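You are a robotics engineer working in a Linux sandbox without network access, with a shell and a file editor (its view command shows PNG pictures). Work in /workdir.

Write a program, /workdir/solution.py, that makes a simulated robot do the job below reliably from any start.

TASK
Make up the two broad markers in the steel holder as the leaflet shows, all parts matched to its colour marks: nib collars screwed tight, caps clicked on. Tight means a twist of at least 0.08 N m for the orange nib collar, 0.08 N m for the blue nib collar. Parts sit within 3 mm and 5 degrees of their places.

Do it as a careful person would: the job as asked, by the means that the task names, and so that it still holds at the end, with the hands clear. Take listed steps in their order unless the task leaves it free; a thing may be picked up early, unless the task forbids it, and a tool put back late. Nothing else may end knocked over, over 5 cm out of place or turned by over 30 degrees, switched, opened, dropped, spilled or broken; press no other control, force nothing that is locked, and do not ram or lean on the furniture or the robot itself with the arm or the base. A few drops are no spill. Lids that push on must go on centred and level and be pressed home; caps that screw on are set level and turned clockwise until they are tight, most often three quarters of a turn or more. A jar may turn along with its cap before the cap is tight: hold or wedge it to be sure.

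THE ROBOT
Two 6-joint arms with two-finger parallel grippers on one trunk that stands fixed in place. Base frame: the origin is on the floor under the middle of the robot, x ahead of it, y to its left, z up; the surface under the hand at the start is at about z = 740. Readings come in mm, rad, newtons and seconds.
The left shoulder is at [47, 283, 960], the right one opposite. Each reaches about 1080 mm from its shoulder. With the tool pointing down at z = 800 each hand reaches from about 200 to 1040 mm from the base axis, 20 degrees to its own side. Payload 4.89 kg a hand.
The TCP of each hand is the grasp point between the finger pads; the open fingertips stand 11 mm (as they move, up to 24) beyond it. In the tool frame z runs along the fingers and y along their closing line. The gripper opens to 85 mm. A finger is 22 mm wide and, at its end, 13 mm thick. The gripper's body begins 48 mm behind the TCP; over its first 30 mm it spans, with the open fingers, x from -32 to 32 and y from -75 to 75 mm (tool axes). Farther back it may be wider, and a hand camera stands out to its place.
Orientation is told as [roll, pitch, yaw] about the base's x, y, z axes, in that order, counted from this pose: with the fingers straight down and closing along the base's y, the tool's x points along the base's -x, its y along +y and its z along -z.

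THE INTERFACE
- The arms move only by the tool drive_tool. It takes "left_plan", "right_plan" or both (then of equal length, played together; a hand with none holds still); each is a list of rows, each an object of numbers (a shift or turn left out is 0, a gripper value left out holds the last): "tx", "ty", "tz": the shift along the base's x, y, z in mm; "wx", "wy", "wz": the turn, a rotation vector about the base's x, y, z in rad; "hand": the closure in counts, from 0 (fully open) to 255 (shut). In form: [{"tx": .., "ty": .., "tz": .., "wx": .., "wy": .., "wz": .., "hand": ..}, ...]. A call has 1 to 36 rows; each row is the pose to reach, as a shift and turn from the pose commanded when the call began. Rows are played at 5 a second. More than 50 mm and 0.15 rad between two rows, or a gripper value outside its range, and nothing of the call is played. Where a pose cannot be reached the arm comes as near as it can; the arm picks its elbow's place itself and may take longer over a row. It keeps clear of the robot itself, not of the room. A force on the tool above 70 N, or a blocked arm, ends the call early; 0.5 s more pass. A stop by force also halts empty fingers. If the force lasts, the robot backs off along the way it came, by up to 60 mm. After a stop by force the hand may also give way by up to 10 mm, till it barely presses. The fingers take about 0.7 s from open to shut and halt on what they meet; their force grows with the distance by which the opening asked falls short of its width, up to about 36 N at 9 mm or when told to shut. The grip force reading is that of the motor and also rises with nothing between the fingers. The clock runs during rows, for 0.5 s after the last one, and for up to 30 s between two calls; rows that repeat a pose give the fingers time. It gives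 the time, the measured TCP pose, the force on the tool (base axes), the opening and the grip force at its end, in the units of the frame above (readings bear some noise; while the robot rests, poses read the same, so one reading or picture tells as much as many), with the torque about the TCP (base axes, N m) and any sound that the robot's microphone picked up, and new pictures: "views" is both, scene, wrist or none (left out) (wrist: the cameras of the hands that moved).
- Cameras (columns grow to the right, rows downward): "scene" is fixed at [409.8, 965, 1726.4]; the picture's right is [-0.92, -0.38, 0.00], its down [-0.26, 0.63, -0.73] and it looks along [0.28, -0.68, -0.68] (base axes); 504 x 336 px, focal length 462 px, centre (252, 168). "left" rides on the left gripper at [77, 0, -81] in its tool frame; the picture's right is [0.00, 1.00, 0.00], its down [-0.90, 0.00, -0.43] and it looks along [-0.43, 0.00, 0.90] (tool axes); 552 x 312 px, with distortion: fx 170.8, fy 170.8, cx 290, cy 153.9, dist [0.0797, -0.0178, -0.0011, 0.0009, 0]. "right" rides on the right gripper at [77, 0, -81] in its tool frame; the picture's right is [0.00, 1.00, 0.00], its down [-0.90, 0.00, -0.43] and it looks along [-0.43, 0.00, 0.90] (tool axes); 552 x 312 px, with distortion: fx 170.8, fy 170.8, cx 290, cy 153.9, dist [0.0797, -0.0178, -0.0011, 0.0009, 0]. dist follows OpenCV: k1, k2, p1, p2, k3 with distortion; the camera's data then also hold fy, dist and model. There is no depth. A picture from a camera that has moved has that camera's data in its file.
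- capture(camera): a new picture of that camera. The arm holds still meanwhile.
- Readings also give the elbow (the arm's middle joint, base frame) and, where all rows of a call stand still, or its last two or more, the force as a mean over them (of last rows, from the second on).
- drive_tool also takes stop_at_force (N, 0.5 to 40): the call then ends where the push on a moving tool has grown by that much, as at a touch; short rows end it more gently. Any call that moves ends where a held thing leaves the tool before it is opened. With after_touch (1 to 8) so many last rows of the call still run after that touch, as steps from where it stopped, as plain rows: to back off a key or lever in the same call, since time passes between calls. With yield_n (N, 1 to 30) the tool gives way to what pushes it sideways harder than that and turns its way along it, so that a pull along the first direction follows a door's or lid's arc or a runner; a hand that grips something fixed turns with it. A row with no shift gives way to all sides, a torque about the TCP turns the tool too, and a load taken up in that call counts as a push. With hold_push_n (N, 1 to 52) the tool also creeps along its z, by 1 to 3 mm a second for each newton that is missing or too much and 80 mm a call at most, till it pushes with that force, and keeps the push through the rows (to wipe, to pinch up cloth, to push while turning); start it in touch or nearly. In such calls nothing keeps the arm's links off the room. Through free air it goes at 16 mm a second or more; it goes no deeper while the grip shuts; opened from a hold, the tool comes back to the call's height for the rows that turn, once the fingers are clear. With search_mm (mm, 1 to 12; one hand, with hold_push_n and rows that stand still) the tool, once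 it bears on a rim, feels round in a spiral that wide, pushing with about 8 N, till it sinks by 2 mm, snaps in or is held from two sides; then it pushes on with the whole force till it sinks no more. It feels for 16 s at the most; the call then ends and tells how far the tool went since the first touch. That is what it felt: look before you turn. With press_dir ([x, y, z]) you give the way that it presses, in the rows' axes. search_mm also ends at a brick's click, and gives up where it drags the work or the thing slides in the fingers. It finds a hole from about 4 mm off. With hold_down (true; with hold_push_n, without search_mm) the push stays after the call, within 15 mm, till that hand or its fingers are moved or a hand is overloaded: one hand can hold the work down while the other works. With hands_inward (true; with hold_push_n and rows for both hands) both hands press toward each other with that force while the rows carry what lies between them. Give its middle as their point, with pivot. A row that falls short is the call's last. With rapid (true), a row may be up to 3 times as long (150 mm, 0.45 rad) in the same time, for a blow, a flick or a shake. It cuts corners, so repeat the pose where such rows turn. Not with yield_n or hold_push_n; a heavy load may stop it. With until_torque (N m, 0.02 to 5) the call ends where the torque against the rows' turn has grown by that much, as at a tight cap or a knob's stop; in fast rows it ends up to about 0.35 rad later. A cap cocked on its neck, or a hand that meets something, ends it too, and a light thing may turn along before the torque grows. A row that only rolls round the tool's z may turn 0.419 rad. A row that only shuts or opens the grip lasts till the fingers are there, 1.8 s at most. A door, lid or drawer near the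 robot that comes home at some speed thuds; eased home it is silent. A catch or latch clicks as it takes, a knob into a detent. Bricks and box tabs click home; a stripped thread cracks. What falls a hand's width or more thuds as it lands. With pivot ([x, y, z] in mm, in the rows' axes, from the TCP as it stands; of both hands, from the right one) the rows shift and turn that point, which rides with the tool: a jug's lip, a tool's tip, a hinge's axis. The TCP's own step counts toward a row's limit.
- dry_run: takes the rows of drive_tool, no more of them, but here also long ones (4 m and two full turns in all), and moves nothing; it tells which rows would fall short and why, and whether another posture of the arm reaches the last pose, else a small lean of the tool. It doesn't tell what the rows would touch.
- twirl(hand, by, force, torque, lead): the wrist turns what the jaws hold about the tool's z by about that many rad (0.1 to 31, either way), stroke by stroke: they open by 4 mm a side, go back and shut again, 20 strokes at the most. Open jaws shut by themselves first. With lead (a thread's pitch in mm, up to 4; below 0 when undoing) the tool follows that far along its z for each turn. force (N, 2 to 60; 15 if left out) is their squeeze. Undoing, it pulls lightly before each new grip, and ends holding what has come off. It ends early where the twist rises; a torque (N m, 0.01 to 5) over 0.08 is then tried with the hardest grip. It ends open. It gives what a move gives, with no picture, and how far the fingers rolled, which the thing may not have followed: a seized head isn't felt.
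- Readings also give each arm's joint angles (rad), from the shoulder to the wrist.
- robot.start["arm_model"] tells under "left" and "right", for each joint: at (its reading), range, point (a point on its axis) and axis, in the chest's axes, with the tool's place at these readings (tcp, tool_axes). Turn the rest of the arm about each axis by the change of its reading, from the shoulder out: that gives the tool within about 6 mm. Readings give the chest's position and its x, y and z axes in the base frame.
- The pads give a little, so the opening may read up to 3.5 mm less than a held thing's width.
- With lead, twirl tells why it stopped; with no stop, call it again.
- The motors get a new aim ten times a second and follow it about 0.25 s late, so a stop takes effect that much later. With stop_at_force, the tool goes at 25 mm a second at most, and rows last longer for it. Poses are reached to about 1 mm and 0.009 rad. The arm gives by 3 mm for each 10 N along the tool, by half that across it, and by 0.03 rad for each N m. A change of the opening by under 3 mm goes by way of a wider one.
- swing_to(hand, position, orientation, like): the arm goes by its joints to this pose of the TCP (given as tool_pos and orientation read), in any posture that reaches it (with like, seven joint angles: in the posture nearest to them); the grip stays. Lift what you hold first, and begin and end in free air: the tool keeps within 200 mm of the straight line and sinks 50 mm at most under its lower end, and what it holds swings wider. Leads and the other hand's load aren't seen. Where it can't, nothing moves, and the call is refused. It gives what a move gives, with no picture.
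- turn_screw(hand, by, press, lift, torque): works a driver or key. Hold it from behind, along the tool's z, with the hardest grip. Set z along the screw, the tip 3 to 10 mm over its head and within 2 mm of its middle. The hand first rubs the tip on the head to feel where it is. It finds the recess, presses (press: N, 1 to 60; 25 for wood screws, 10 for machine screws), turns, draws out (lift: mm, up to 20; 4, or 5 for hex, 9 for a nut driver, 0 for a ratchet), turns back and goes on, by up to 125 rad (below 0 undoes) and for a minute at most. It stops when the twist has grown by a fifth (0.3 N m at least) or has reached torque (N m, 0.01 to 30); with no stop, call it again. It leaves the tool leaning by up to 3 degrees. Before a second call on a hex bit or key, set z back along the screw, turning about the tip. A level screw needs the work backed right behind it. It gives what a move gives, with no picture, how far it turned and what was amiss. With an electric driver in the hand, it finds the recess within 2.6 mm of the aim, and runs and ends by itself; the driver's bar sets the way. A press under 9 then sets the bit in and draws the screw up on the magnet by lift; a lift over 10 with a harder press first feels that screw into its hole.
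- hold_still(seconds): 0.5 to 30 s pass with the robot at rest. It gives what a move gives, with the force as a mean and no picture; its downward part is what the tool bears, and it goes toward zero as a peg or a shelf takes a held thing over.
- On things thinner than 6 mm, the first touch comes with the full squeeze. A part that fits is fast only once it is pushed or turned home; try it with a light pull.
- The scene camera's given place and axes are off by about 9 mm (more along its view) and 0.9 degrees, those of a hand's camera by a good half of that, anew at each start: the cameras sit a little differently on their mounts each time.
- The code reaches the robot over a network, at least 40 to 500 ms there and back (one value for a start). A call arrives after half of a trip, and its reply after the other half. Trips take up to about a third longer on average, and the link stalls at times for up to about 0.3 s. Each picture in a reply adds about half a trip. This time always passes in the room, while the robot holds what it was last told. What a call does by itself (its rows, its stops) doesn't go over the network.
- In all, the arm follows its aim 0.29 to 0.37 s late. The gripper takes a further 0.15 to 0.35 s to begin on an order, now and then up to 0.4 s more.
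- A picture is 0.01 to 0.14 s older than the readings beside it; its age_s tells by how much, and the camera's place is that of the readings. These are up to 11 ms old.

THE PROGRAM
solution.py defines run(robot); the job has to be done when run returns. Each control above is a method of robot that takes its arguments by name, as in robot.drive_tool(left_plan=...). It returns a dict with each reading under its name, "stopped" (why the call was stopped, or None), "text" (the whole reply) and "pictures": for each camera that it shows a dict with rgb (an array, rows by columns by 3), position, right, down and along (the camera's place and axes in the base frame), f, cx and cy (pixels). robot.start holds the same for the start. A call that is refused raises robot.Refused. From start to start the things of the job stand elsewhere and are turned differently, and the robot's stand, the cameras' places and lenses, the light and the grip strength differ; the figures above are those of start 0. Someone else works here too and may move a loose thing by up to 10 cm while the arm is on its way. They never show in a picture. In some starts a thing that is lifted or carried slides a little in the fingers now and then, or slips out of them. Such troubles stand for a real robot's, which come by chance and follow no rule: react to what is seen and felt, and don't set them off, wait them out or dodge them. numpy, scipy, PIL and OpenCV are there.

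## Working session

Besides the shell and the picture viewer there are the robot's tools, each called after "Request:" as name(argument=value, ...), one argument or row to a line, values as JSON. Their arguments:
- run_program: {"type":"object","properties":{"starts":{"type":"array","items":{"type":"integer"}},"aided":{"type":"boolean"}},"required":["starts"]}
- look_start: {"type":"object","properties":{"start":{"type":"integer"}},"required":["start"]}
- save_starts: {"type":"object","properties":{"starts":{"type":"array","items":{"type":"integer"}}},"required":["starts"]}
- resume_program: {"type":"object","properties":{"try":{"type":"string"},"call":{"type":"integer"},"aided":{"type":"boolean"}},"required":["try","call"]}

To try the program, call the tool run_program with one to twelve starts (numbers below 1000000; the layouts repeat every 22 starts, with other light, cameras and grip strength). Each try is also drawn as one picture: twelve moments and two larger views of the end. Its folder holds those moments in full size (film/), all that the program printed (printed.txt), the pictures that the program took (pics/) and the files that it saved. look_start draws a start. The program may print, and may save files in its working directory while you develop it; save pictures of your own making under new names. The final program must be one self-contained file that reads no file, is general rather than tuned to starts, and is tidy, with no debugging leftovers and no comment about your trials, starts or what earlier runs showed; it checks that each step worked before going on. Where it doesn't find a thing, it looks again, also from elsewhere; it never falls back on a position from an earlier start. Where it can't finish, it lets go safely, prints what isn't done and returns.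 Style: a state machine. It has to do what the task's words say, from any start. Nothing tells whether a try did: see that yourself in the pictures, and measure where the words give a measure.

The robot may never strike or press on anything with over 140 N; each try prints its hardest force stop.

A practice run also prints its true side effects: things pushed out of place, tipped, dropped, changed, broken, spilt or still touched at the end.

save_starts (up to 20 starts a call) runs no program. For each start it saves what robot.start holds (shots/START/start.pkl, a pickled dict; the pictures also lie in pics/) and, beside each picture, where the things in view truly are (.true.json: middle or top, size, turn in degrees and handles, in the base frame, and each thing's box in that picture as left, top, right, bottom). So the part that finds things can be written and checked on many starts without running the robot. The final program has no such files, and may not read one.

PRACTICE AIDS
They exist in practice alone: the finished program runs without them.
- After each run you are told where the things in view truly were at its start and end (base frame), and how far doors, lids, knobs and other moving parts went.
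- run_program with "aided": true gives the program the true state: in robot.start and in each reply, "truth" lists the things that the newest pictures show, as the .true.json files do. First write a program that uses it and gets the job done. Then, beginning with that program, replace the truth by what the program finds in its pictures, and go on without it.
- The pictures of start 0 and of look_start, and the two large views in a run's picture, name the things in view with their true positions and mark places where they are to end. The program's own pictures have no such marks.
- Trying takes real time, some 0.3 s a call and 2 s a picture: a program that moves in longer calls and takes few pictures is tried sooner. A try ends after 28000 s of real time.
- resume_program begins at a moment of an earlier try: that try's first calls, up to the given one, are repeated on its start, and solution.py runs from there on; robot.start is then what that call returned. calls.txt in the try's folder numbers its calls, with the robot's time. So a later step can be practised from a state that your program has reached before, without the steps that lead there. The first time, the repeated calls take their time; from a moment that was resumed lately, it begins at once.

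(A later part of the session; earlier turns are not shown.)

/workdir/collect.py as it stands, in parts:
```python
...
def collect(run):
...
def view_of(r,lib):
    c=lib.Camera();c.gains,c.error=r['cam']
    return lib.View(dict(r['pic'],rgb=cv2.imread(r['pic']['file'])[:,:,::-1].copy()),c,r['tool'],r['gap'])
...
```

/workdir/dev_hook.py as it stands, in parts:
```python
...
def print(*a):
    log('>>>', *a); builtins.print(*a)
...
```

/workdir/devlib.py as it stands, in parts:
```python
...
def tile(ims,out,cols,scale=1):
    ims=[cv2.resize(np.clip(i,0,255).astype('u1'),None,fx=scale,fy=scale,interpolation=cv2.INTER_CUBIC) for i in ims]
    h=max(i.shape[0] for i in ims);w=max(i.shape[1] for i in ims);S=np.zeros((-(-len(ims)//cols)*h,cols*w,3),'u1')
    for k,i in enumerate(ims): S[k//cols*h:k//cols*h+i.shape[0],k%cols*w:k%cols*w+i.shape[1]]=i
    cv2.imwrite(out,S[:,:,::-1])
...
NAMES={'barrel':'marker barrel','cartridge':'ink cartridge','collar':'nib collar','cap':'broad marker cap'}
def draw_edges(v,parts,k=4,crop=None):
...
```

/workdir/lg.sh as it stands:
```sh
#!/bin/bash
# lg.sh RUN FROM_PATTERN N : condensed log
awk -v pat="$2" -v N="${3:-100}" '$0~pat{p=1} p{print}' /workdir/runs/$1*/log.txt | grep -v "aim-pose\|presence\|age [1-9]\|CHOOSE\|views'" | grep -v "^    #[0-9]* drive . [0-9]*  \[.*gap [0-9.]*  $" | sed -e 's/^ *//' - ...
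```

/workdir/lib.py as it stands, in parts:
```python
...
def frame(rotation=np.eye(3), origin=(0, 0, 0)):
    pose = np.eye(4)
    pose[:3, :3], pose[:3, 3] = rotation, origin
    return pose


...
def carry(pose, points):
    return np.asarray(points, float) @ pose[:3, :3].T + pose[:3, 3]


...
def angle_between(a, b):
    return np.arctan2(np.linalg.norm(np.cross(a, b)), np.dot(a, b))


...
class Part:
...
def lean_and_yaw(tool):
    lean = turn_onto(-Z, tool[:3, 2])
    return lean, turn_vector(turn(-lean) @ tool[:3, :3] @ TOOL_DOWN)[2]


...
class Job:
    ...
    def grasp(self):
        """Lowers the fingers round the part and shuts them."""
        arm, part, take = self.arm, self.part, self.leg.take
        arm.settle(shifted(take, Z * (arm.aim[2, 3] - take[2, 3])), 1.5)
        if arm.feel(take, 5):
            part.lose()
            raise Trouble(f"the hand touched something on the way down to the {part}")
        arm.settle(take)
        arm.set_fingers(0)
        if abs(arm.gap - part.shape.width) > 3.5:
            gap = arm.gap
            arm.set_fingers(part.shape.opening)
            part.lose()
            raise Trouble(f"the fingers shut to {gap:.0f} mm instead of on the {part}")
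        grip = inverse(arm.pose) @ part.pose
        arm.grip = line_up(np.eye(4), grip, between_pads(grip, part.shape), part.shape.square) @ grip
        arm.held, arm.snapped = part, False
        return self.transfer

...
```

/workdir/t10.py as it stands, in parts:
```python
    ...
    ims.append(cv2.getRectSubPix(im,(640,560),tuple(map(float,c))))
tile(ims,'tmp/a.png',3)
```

View /workdir/runs/016_start9/film.png

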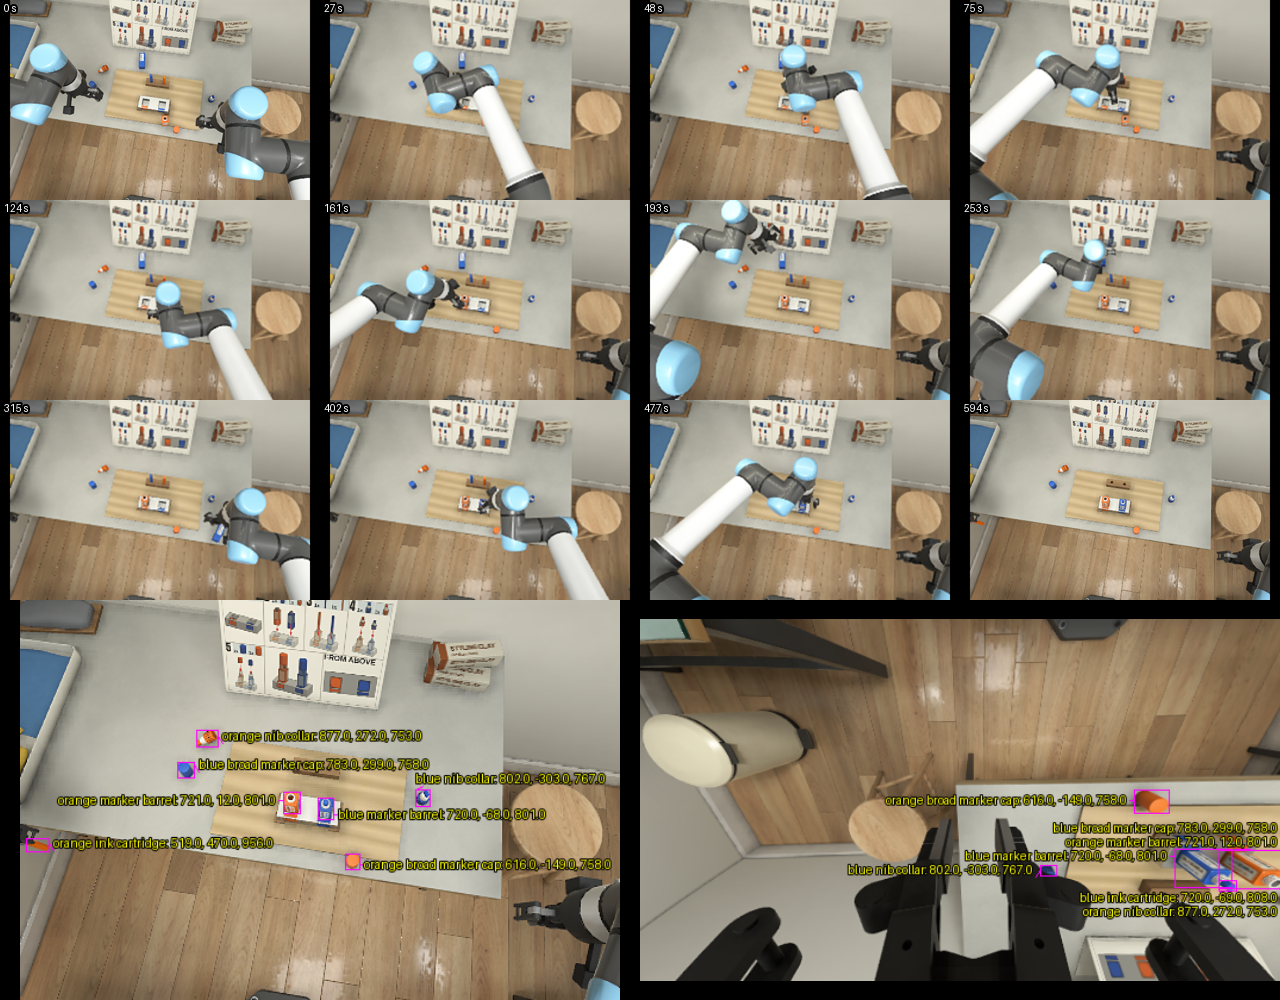

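```bash
cd /workdir && grep -n "APPROACH blue cap" runs/016_start3/log.txt | head; ./lg.sh 016_start3 'APPROACH blue cap' 150 | cut -c1-170 | grep -v "^= \(orange\|blue [bc][ao][rl]\)"
```

```text
543:[769s cpu 87] APPROACH blue cap
650:[932s cpu 93] APPROACH blue cap
703:[953s cpu 100] APPROACH blue cap
743:[999s cpu 101] APPROACH blue cap
[769s cpu 87] APPROACH blue cap
.refine blue cap 0.72 [ 918.5 -198.2  754.5]
.refine blue cap 0.85 [ 917.5 -198.1  754.5]
= blue cap b-t [ 1.5  0.9 -0.5] tilt 90/90 age 0
[784s cpu 87] GRASP blue cap
#241 drive r 8 {'stop_a': 5} [ 902.7 -198.2  772.5] f [-0.7 -0.1 -0.2] gap 44.3  
= blue cap b-t [ 1.5 -0.1 -1.5] tilt 90/90 age 0
[790s cpu 87] TRANSFER blue cap
.see_grip 0.48 middle [-2.9  0.7 23.4] pitch 54.2
.best_fit n=117 share 0.73
.see_grip 0.73 middle [-0.8  0.8 26.2] pitch 40.1
.update_grip 11.7 grip [-0.8  0.8 26.2]
>>> the blue cap has slid in the fingers
.adopt right cost 1.0 take[lean 20 az -46 yaw 134 z 959] leave[lean 40 az 135 yaw -45 z 899] SEAT
= blue cap b-t [-3.5  4.2 -0.6] tilt 20/180 age 0
[799s cpu 90] TRANSFER blue cap
.see_grip 0.77 middle [-2.1  0.8 26.5] pitch 44.5
.update_grip 3.2 grip [-2.1  0.8 26.5]
.track_holder True [726.  -24.5 783.4  -0.6]
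.track_barrel False [725.  -64.3 756.2]
= blue cap b-t [-2.4  4.1 -3.3] tilt 4/160 age 0
[806s cpu 90] LOWER blue cap
#250 drive r 18 {'stop_a': 4} [736.7 -76.7 929.4] f [0.3 0.4 0.6] gap 30.0  4 (right: touch 
#251 drive r 5 {'hold_p': 10, 'search': 4} [735.3 -76.8 927.9] f [-0.7  1.1  6.9] gap 30.0 the right went: [-1.3, -0.3, -0.8] 
#254 drive r 16 {'stop_a': 4} [735.3 -76.5 928.1] f [0.4 0.8 1.8] gap 30.0  3 (right: touch 
#255 drive r 5 {'hold_p': 10, 'search': 4} [734.2 -76.3 927.4] f [-1.6  0.9  6.6] gap 30.0 the right went: [-1.1, -0.1, -0.3] 
#258 drive r 16 {'stop_a': 4} [734.3 -76.  927.8] f [-0.5  1.3  2. ] gap 30.0  3 (right: touch 
= blue cap b-t [-2.5  3.3 -2.6] tilt 0/165 age 0
>>> lower: the blue cap stopped 29 mm too high
[858s cpu 90] RECOVER blue cap
= blue cap b-t [-2.5  3.3 -2.6] tilt 0/165 age 0
[858s cpu 90] TRANSFER blue cap
.see_grip 0.66 middle [-0.9  0.6 26. ] pitch 41.5
.update_grip 2.5 grip [-0.9  0.6 26. ]
.track_holder True [726.2 -24.8 783.4  -0.7]
.track_barrel True [725.2 -64.6 756.2]
= blue cap b-t [-3.3  3.9 -1.7] tilt 3/165 age 0
[864s cpu 90] LOWER blue cap
#265 drive r 18 {'stop_a': 4} [737.  -77.2 930.3] f [-1.1 -0.1  1. ] gap 30.0  4 (right: touch 
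#266 drive r 5 {'hold_p': 10, 'search': 4} [737.  -76.4 929.1] f [-1.2  0.8  6.9] gap 30.0 the right went: [0.1, 0.7, -0.8] 
#269 drive r 17 {'stop_a': 4} [736.7 -77.  929.4] f [-0.9  0.4  2.8] gap 30.0  3 (right: touch 
#271 drive r 5 {'hold_p': 10, 'search': 4} [737.1 -79.6 929.7] f [-0.7  1.   7.6] gap 30.0 the right went: [0.3, -3.0, 0.4] 
#274 drive r 17 {'stop_a': 4} [736.7 -79.2 929.9] f [-1.2 -0.2  1.9] gap 30.0  3 (right: touch 
= blue cap b-t [-3.1  4.  -1.3] tilt 0/162 age 0
>>> lower: the blue cap stopped 31 mm too high
[916s cpu 90] RECOVER blue cap
.adopt right cost 1.1 take[lean 41 az 131 yaw -49 z 930] leave[lean 41 az 180 yaw 0 z 778] rest [ 693. -309.  739.] ax [0. 0. 1.]
= blue cap b-t [-3.1  4.  -1.3] tilt 0/162 age 0
[916s cpu 91] TRANSFER blue cap
.see_grip 0.77 middle [-1.5  0.8 26.2] pitch 43.0
.update_grip 1.2 grip [-0.9  0.8 26. ]
= blue cap b-t [-4.9  1.1 -1.5] tilt 0/162 age 0
[924s cpu 92] LOWER blue cap
#281 drive r 5 {'stop_a': 4} [ 709.3 -310.6  780.6] f [-0.4 -0.2  1.5] gap 30.0  4 (right: touch 
= blue cap b-t [-5.   1.3 -1.7] tilt 0/162 age 0
[931s cpu 92] RELEASE blue cap
= blue cap b-t [-16.    1.3  -0.1] tilt 0/180 age 0
.adopt right cost 1.0 take[lean 15 az -4 yaw -4 z 774] leave[lean 15 az -1 yaw -1 z 895] SEAT
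[932s cpu 93] APPROACH blue cap
.refine blue cap 0.38 [ 705.5 -310.2  757.9]
>>> approach: the blue cap does not fit the close picture
[940s cpu 93] RECOVER blue cap
[940s cpu 93] LOCATE blue cap
[947s cpu 93] LOCATE blue cap
[953s cpu 93] LOCATE blue cap
.find_part blue cap views 2 (array([ 710. , -309.9,  757.9]), array([0., 0., 1.]))
= blue cap b-t [ 1.   1.1 -0.1] tilt 0/180 age 0
[953s cpu 94] EXAMINE blue cap
.hollowness [None, 0.41]
.hollowness [None, 0.41]
= blue cap b-t [ 1.   1.1 -0.1] tilt 180/180 age 0
.adopt right cost 12.7 take[lean 30 az -4 yaw -4 z 776] leave[lean 60 az 90 yaw -90 z 764] rest [ 693. -328.  754.] ax [0. 1. 0.]
[953s cpu 100] APPROACH blue cap
.refine blue cap 0.88 [ 712.2 -310.8  758.3]
.refine blue cap 0.93 [ 711.3 -310.6  758.3]
= blue cap b-t [2.3 0.4 0.3] tilt 180/180 age 0
[970s cpu 100] GRASP blue cap
#296 drive r 8 {'stop_a': 5} [ 701.  -310.2  776.5] f [ 0.6 -0.5  0.9] gap 43.4  
= blue cap b-t [ 2.3 -0.6  0.3] tilt 180/180 age 0
[977s cpu 100] TRANSFER blue cap
.see_grip 0.74 middle [ 0.8  0.3 20.2] pitch 153.8
.update_grip 2.7 grip [ 0.8  0.3 20.2]
= blue cap b-t [-0.4  0.2 -0.3] tilt 93/90 age 0
[987s cpu 100] LOWER blue cap
#308 drive r 5 {'stop_a': 4} [ 692.2 -328.6  763.6] f [0.8 0.  0.9] gap 30.1  4 (right: touch 
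= blue cap b-t [ 0.2  0.4 -0.4] tilt 90/86 age 0
[998s cpu 100] RELEASE blue cap
= blue cap b-t [ 5.2  0.4 -0.5] tilt 90/90 age 0
.adopt right cost 3.6 take[lean 45 az -90 yaw 90 z 768] leave[lean 45 az -1 yaw -1 z 892] SEAT
[999s cpu 101] APPROACH blue cap
.refine blue cap 0.83 [ 686.5 -310.2  754.5]
.refine blue cap 0.93 [ 686.3 -309.7  754.5]
= blue cap b-t [-0.7  0.3 -0.5] tilt 90/90 age 0
[1019s cpu 101] GRASP blue cap
#318 drive r 8 {'stop_a': 5} [ 686.1 -296.3  769.5] f [-0.5 -0.3  0.4] gap 43.4  
= blue cap b-t [ 0.3  0.3 -0.5] tilt 90/90 age 0
[1026s cpu 101] TRANSFER blue cap
.see_grip 0.33 middle [-0.5  0.9 20.3] pitch -42.4
.best_fit n=117 share 0.35
.see_grip 0.35 middle [-0.   1.  20.7] pitch -47.0
.update_grip 1.4 grip [-0.4  0.9 20. ]
.track_holder True [726.2 -24.8 783.4  -0.7]
.track_barrel True [725.4 -65.3 756.2]
= blue cap b-t [0.1 0.9 0.2] tilt 0/1 age 0
[1036s cpu 103] LOWER blue cap
#329 drive r 18 {'stop_a': 4} [710.4 -65.4 893.6] f [-0.1  0.2  1.2] gap 29.5  17 (right: touch 
= blue cap b-t [0.2 1.  0. ] tilt 1/1 age 0
[1050s cpu 103] CLICK blue cap
#330 drive r 5 {'hold_p': 16} [710.7 -65.5 892.4] f [ 0.  -0.8 16.2] gap 29.5 heard: snap 
= blue cap b-t [0.2 1.  1. ] tilt 1/0 age 0
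[1058s cpu 103] RELEASE blue cap
= blue cap b-t [-0.8  1.   1. ] tilt 1/0 age 0
[1060s cpu 103] INSPECT blue cap
.best_fit n=9 share 0.73
.fit_in_seat True over 0.1 at [725.5 -65.1 859.9]
= blue cap b-t [-0.5  0.9 -0.6] tilt 0/0 age 0
[1072s cpu 104] FINISH blue cap
= blue cap b-t [-0.5  0.9 -0.6] tilt 0/0 age 0
>>> both markers are made up
```

```bash
cd /workdir && grep -n "hollow" runs/01[56]*/log.txt | cut -c1-100; python3 collect.py 016_start3 016_start4 016_start6 & python3 collect.py 016_start7 016_start8 016_start9; wait
cat > t11.py <<'E'
import sys,numpy as np,lib,cv2
from collect import *
from devlib import *
ims=[]
rows=[r for r in collect('016_start3') if r['part']==('blue','cap') and r['state'] in('examine','approach','transfer')]
for r in rows:
    c,k=r['part'];v=view_of(r,lib);pose=r['tool']@r['grip'] if r['grip'] is not None else r['poses'][c,k][0]
    if pose is None: continue
    P=Part(c,k,pose);print(r['call'],r['state'])
    K=5;im=draw_edges(v,[P],K,crop=(P.middle,380));cv2.putText(im,'%d %s'%(r['call'],r['state']),(5,20),0,.7,(255,255,0),2)
    ims.append(im)
tile(ims,'tmp/a.png',5)
E
python3 t11.py
```

```text
runs/015_start0/log.txt:438:      .hollowness [None, 1.0]
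runs/015_start0/log.txt:439:      .hollowness [None, 1.0]
runs/015_start0/log.txt:520:      .hollowness [None, 1.0]
runs/015_start0/log.txt:521:      .hollowness [None, 1.0]
runs/015_start1/log.txt:511:      .hollowness [None, 1.0]
runs/015_start1/log.txt:512:      .hollowness [None, 1.0]
runs/015_start1/log.txt:574:      .hollowness [None, 1.0]
runs/015_start1/log.txt:575:      .hollowness [None, 1.0]
runs/015_start2/log.txt:482:      .hollowness [None, None]
runs/015_start2/log.txt:485:      .hollowness [0.51, None]
runs/015_start2/log.txt:489:      .hollowness [0.51, 0.31]
runs/015_start2/log.txt:558:      .hollowness [None, 1.01]
runs/015_start2/log.txt:559:      .hollowness [None, 1.01]
runs/016_start3/log.txt:468:      .hollowness [None, 1.01]
runs/016_start3/log.txt:469:      .hollowness [None, 1.01]
runs/016_start3/log.txt:532:      .hollowness [0.34, None]
runs/016_start3/log.txt:533:      .hollowness [0.34, None]
runs/016_start3/log.txt:538:      .hollowness [0.34, 0.33]
runs/016_start3/log.txt:697:      .hollowness [None, 0.41]
runs/016_start3/log.txt:698:      .hollowness [None, 0.41]
runs/016_start4/log.txt:413:      .hollowness [None, 1.0]
runs/016_start4/log.txt:414:      .hollowness [None, 1.0]
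runs/016_start4/log.txt:480:      .hollowness [None, 0.99]
runs/016_start4/log.txt:481:      .hollowness [None, 0.99]
runs/016_start6/log.txt:445:      .hollowness [None, 1.0]
runs/016_start6/log.txt:446:      .hollowness [None, 1.0]
runs/016_start6/log.txt:507:      .hollowness [None, 1.0]
runs/016_start6/log.txt:508:      .hollowness [None, 1.0]
runs/016_start7/log.txt:450:      .hollowness [None, 1.0]
runs/016_start7/log.txt:451:      .hollowness [None, 1.0]
runs/016_start7/log.txt:516:      .hollowness [0.28, None]
runs/016_start7/log.txt:517:      .hollowness [0.28, None]
runs/016_start7/log.txt:520:      .hollowness [0.28, 0.34]
runs/016_start8/log.txt:447:      .hollowness [None, 1.0]
runs/016_start8/log.txt:448:      .hollowness [None, 1.0]
runs/016_start8/log.txt:510:      .hollowness [None, 1.0]
runs/016_start8/log.txt:511:      .hollowness [None, 1.0]
016_start7 62
016_start8 61
016_start9 60
016_start3 76
016_start4 58
016_start6 60
234 examine
237 approach
239 approach
245 transfer
247 transfer
262 transfer
277 transfer
285 approach
292 approach
294 approach
301 transfer
313 approach
316 approach
323 transfer
```

View /workdir/tmp/a.png

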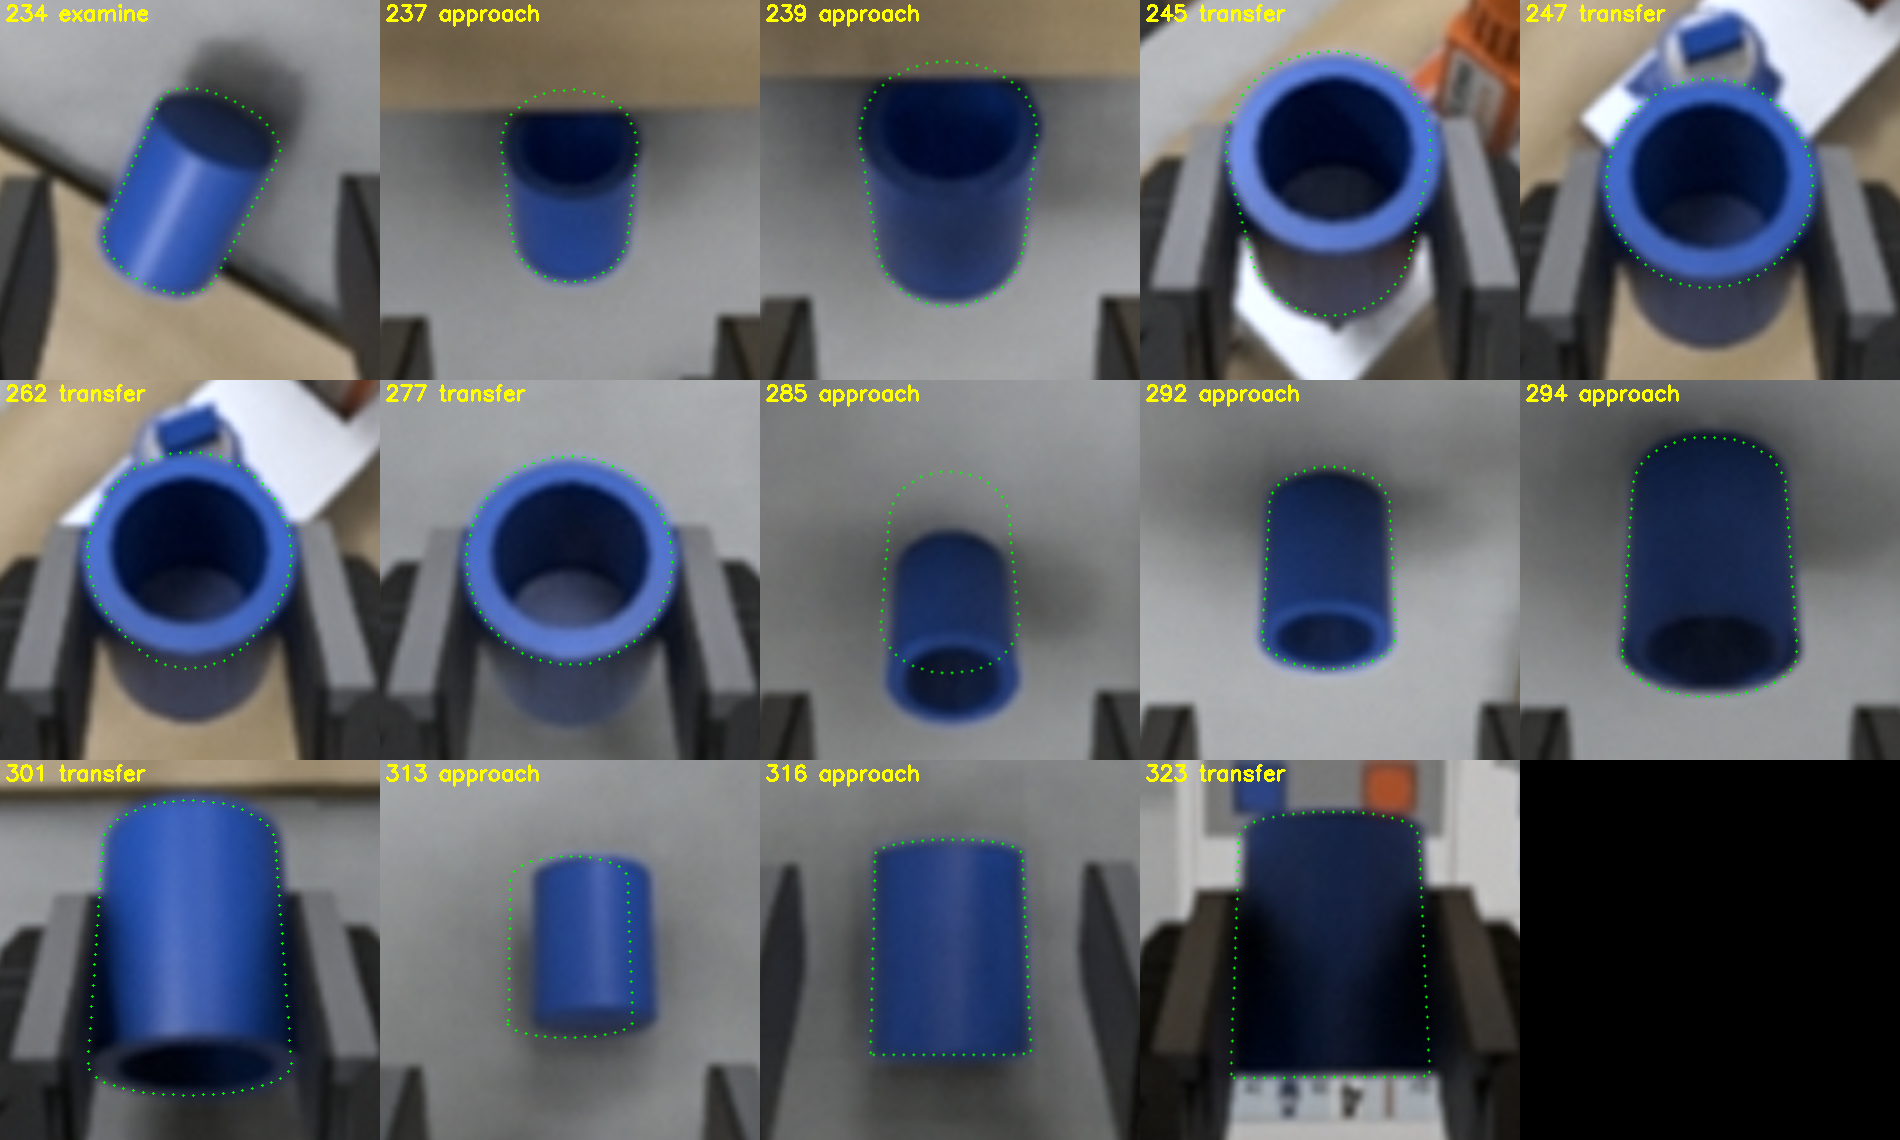

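```bash
cd /workdir && cat > t12.py <<'E'
import sys,numpy as np,lib
from collect import *
from lib import *
np.set_printoptions(precision=1,suppress=True,linewidth=200)
N={'barrel': 'marker barrel', 'cartridge': 'ink cartridge', 'collar': 'nib collar', 'cap': 'broad marker cap'}
for run in sys.argv[1:]:
  for r in collect(run):
    if r['grip'] is None or r['state']!='transfer': continue
    c,k=r['part'];t=r['truth'].get(c+' '+N[k])
    P=Part(c,k,r['tool']@r['grip'])
    if not t: continue
    d=np.array(t['centre'])-P.middle;dt=t['tilt']-np.degrees(angle_between(P.axis,Z))
    if np.linalg.norm(d)>1.9 or abs(dt)>2: print(run,r['call'],r['side'][0],c[0],k[:4],'world d',d,'tool d',d@r['tool'][:3,:3],'tilt',t['tilt'],'bel %.0f'%np.degrees(angle_between(P.axis,Z)),'lean %.0f'%np.degrees(np.linalg.norm(lean_and_yaw(r['tool'])[0])))
E
python3 t12.py 015_start{0,1,2,3} 016_start{3,4,6,7,8,9}; grep -c "left the fingers" runs/01[3456]*/log.txt; grep -h "search" runs/01[56]*/log.txt | wc -l
```

```text
015_start0 75 r b barr world d [-0.3 -1.6  3.7] tool d [ 1.4  0.3 -3.7] tilt 3 bel 0 lean 3
015_start0 128 l b cart world d [ 1.7 -0.9  1.4] tool d [-1.9 -0.4 -1.4] tilt 0 bel 0 lean 0
016_start3 127 l b cart world d [ 1.6 -0.9  0.6] tool d [-1.8  0.1 -0.6] tilt 0 bel 0 lean 0
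016_start3 245 r b cap world d [ 1.1 -0.7  1.2] tool d [ 0.4  0.3 -1.7] tilt 180 bel 0 lean 60
016_start3 247 r b cap world d [ 3.  -4.7  2.2] tool d [-2.7 -1.1 -5.2] tilt 160 bel 0 lean 40
016_start3 262 r b cap world d [ 2.8 -3.6  2.9] tool d [-1.2 -0.5 -5.3] tilt 165 bel 0 lean 44
016_start3 277 r b cap world d [ 4.9 -0.9  1.5] tool d [-2.7 -0.9 -4.3] tilt 162 bel 0 lean 41
016_start6 126 l b cart world d [ 1.8 -0.2  1. ] tool d [-1.6  0.7 -1. ] tilt 0 bel 0 lean 0
016_start7 110 r b cart world d [1.4 0.7 1.2] tool d [-1.7  0.3 -0.8] tilt 0 bel 0 lean 15
016_start9 98 l b barr world d [  2.3  -0.7 -19.1] tool d [ 7.6 -0.7 17.6] tilt 90 bel 90 lean 30
016_start9 101 l b barr world d [0.4 1.4 0.6] tool d [ 0.2  1.3 -0.9] tilt 85 bel 90 lean 35
016_start9 104 l b barr world d [-0.4  2.9  0.3] tool d [ 1.9  1.8 -1.5] tilt 89 bel 90 lean 32
016_start9 131 r b barr world d [ 0.7  1.9 -1.4] tool d [-0.9 -0.7  2.2] tilt 3 bel 0 lean 30
runs/013_start5/log.txt:0
runs/014_start1/log.txt:0
runs/014_start5/log.txt:0
runs/015_start0/log.txt:0
runs/015_start1/log.txt:1
runs/015_start2/log.txt:1
runs/015_start3/log.txt:0
runs/016_start3/log.txt:0
runs/016_start4/log.txt:0
runs/016_start6/log.txt:0
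runs/016_start7/log.txt:0
runs/016_start8/log.txt:0
runs/016_start9/log.txt:3
17
```

```bash
cd /workdir && for r in 015_start0 015_start1 015_start2 016_start3 016_start4 016_start6 016_start7 016_start8; do echo "== $r"; awk '/LOWER/{part=$5" "$6; n=0} /stop_a.: 4/{if(part)n++; last=$0} /search/{s=$0; sub(/.*went: /,"",s); l=last; sub(/.*4} /,"",l); sub(/gap.*/,"",l); print part, "touch", l, "search", s} /RELEASE|CLICK/{if(part~/cart/&&n>1)print part,"pokes",n; part=""}' runs/$r/log.txt; done
```

```text
== 015_start0
orange barrel touch [713.8 115.  858. ] f [ 0.7 -0.6 -0.7]  search [0.6, -0.1, -26.6] | stopped in row 5 (right hand): it sank and bears again, or is held from two sides 
blue barrel touch [725.7  32.9 860.4] f [ 1.3  2.9 -1.7]  search [1.0, 0.1, 0.1] 
orange cap touch [721.3 114.  912.3] f [-0.9 -0.2  0.9]  search [-2.4, -0.3, -15.1] | stopped in row 5 (left hand): it sank and bears again, or is held from two sides 
== 015_start1
orange barrel touch [724.9 164.4 861.4] f [-0.8  1.5  0.1]  search [-2.4, 1.7, 0.4] | stopped in row 5 (left hand): it sank and bears again, or is held from two sides 
orange collar touch [724.8 164.  876.4] f [0.2 0.5 0.2]  search [1.0, 2.0, -1.9] 
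== 015_start2
== 016_start3
blue cap touch [736.7 -76.7 929.4] f [0.3 0.4 0.6]  search [-1.3, -0.3, -0.8] 
blue cap touch [735.3 -76.5 928.1] f [0.4 0.8 1.8]  search [-1.1, -0.1, -0.3] 
blue cap touch [737.  -77.2 930.3] f [-1.1 -0.1  1. ]  search [0.1, 0.7, -0.8] 
blue cap touch [736.7 -77.  929.4] f [-0.9  0.4  2.8]  search [0.3, -3.0, 0.4] 
== 016_start4
orange collar touch [759.3 115.5 871.7] f [1.  0.4 0.9]  search [2.2, -1.4, -4.6] 
== 016_start6
blue barrel touch [725.6 -66.1 862.4] f [ 0.5 -0.3  0.7]  search [-1.2, 1.9, -27.1] | stopped in row 5 (right hand): it sank and bears again, or is held from two sides 
== 016_start7
orange collar touch [776.6 -35.7 875.5] f [-0.3 -0.3  0.4]  search [-0.6, 1.1, -5.9] 
blue collar touch [ 761.7 -115.   871.5] f [0.  1.3 1.3]  search [1.1, 0.1, -5.5] 
== 016_start8
orange barrel touch [726.4 114.6 861.4] f [ 0.1  0.8 -0.5]  search [-0.9, -0.4, 0.0] 
orange collar touch [708.9 113.7 872.1] f [-0.1  0.1  1.1]  search [1.0, -1.9, -4.6] 
```

```bash
cd /workdir && cat > t13.py <<'E'
import sys,numpy as np,lib,cv2
from collect import *
from devlib import *
ims=[]
for run in ('016_start3','016_start4','016_start6'):
  rows=[r for r in collect(run) if r['part']==('blue','cartridge') and r['state'] in('approach','transfer','inspect')]
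  for r in rows[:5]:
    c,k=r['part'];v=view_of(r,lib);t=r['truth'][c+' '+NAMES[k]]
    P=Part(c,k,frame(origin=np.array(t['centre'])-48*Z))
    K=7;im=draw_edges(v,[P],K,crop=(carry(P.pose,(0,0,80 if r['state']!='transfer' else 50)),380));cv2.putText(im,'%d %s'%(r['call'],r['state']),(5,20),0,.7,(255,255,0),2)
    ims.append(im)
tile(ims,'tmp/a.png',5)
E
python3 t13.py
```

```text
(no output)
```

View /workdir/tmp/a.png

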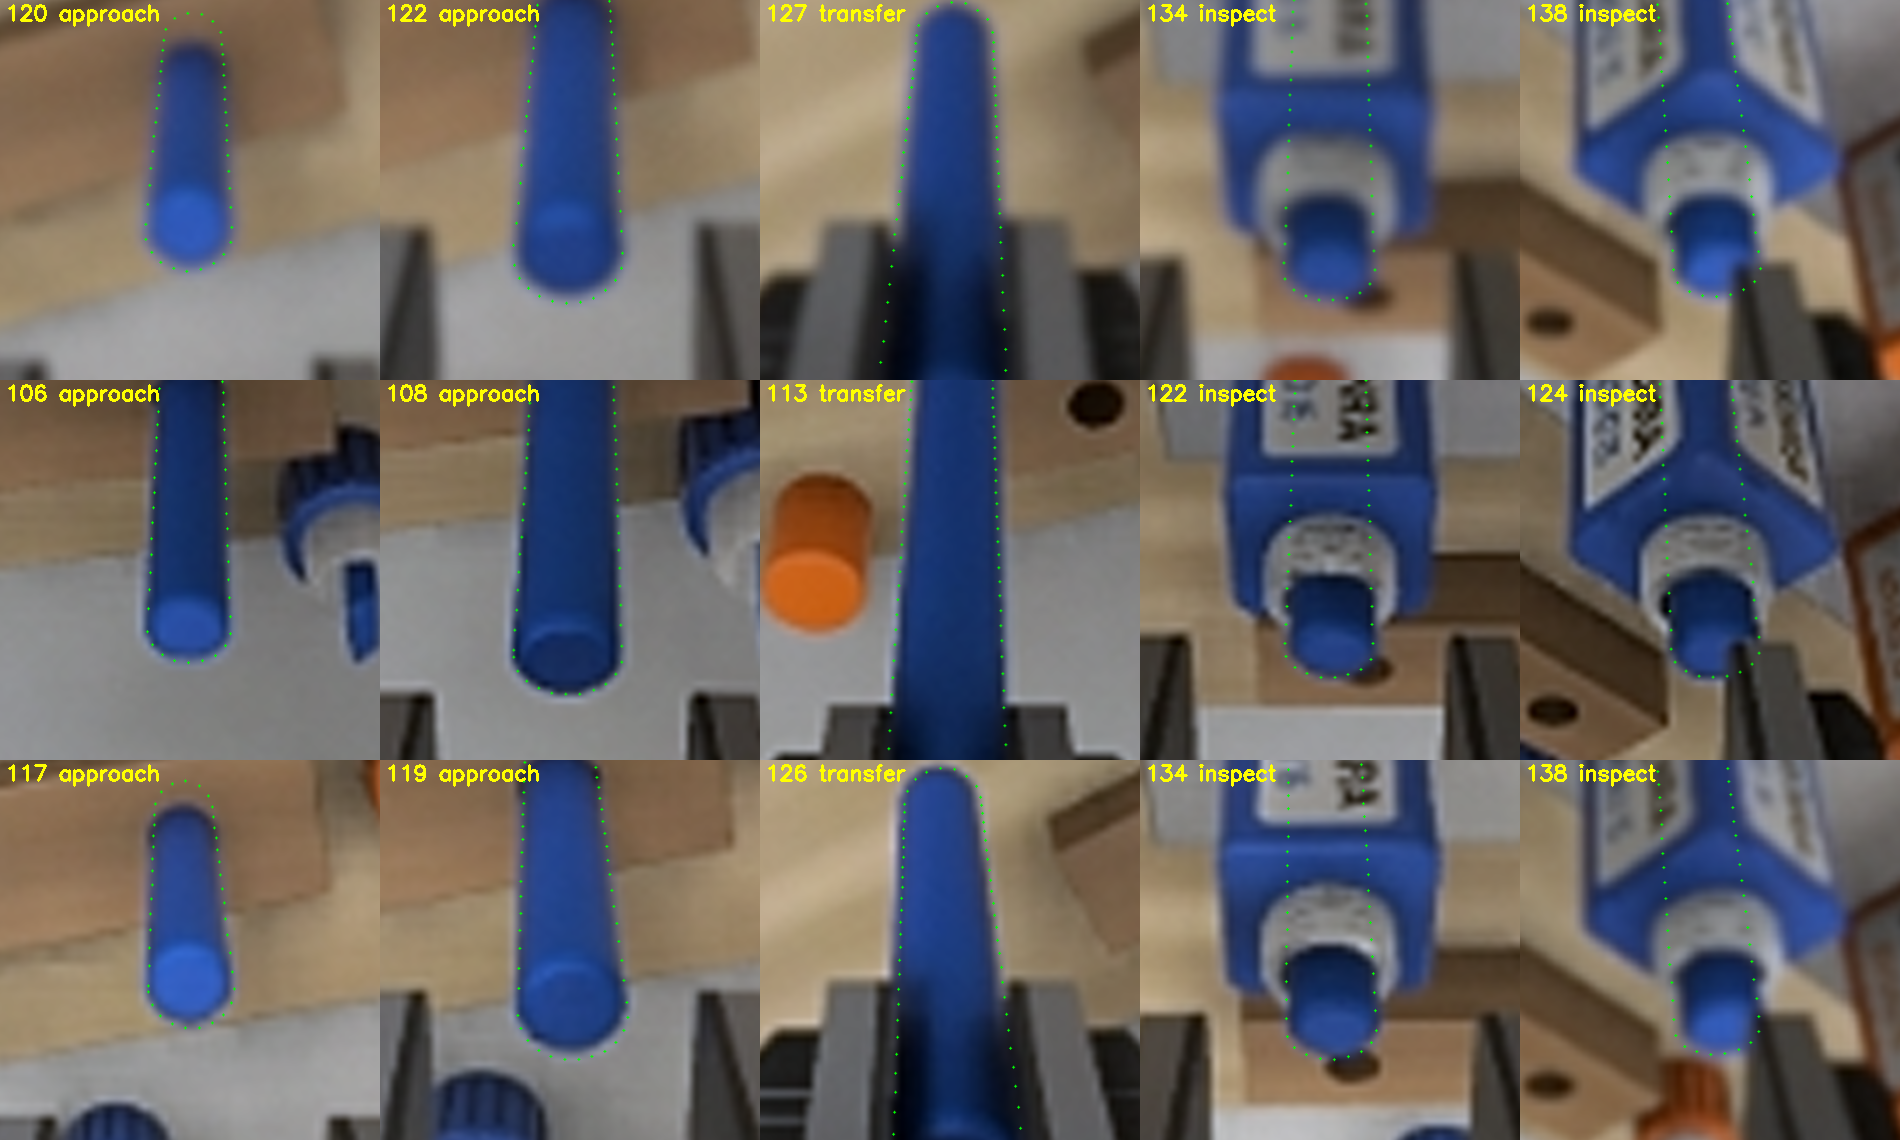

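```bash
cd /workdir && cat > t14.py <<'E'
import sys,numpy as np,lib,collections
from collect import *
from lib import *
np.set_printoptions(precision=1,suppress=True,linewidth=200)
N={'barrel': 'marker barrel', 'cartridge': 'ink cartridge', 'collar': 'nib collar', 'cap': 'broad marker cap'}
D=collections.defaultdict(list);H=[]
for run in sys.argv[1:]:
  rows=collect(run)
  hz=[r['holder'] for r in rows if r['state']=='approach'][0];t=[r['truth']['steel marker holder'] for r in rows if 'steel marker holder' in r['truth']][0]
  print(run,hz[:3]-t['centre']-(0,0,18),np.degrees(hz[3]).round(2))
  for r0,r in zip(rows,rows[1:]):
    if r['grip'] is None or r0['state']!='approach': continue
    c,k=r['part'];t=r['truth'].get(c+' '+N[k])
    P=Part(c,k,r['tool']@r['grip'])
    if not t: continue
    d=(np.array(t['centre'])-P.middle)@r['tool'][:3,:3]
    if np.linalg.norm(d)<4 and abs(r0['truth'][c+' '+N[k]]['tilt'])<3: D[k,c].append(d)
for k in sorted(D): print(k,len(D[k]),np.mean(D[k],0),np.std(D[k],0))
E
python3 t14.py 015_start{0,1,2,3} 016_start{3,4,6,7,8,9}
```

```text
015_start0 [-0.5  0.6 -0.6] -0.01
015_start1 [-0.4 -0.7  0. ] 0.04
015_start2 [ 0.1 -0.1 -0.1] -0.05
015_start3 [-0.1  0.1  0.1] -0.0
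016_start3 [-0.2  0.2 -0.6] -0.08
016_start4 [-0.1 -0.4 -0.2] 0.02
016_start6 [-0.6 -0.  -0.8] 0.01
016_start7 [-0.7 -0.4 -0.8] -0.03
016_start8 [-0.6  0.  -0.5] 0.0
016_start9 [-0.5 -0.6 -0.7] -0.01
('barrel', 'blue') 6 [ 0.3 -0.1 -0.4] [0.4 0.6 0.5]
('barrel', 'orange') 8 [-0.2  0.  -0. ] [0.4 0.3 0.8]
('cap', 'blue') 6 [ 0.1 -0.1 -0.4] [0.4 0.4 0.3]
('cap', 'orange') 7 [-0.4  0.2 -0.2] [0.3 0.4 0.4]
('cartridge', 'blue') 9 [-1.3  0.2 -0.7] [0.6 0.4 0.4]
('cartridge', 'orange') 9 [-0.6 -0.2 -0.6] [0.5 0.3 0.5]
('collar', 'blue') 7 [-0.   0.  -0.2] [0.6 0.5 0.4]
('collar', 'orange') 6 [-0.2 -0.1 -0.3] [0.5 0.2 0.6]
```

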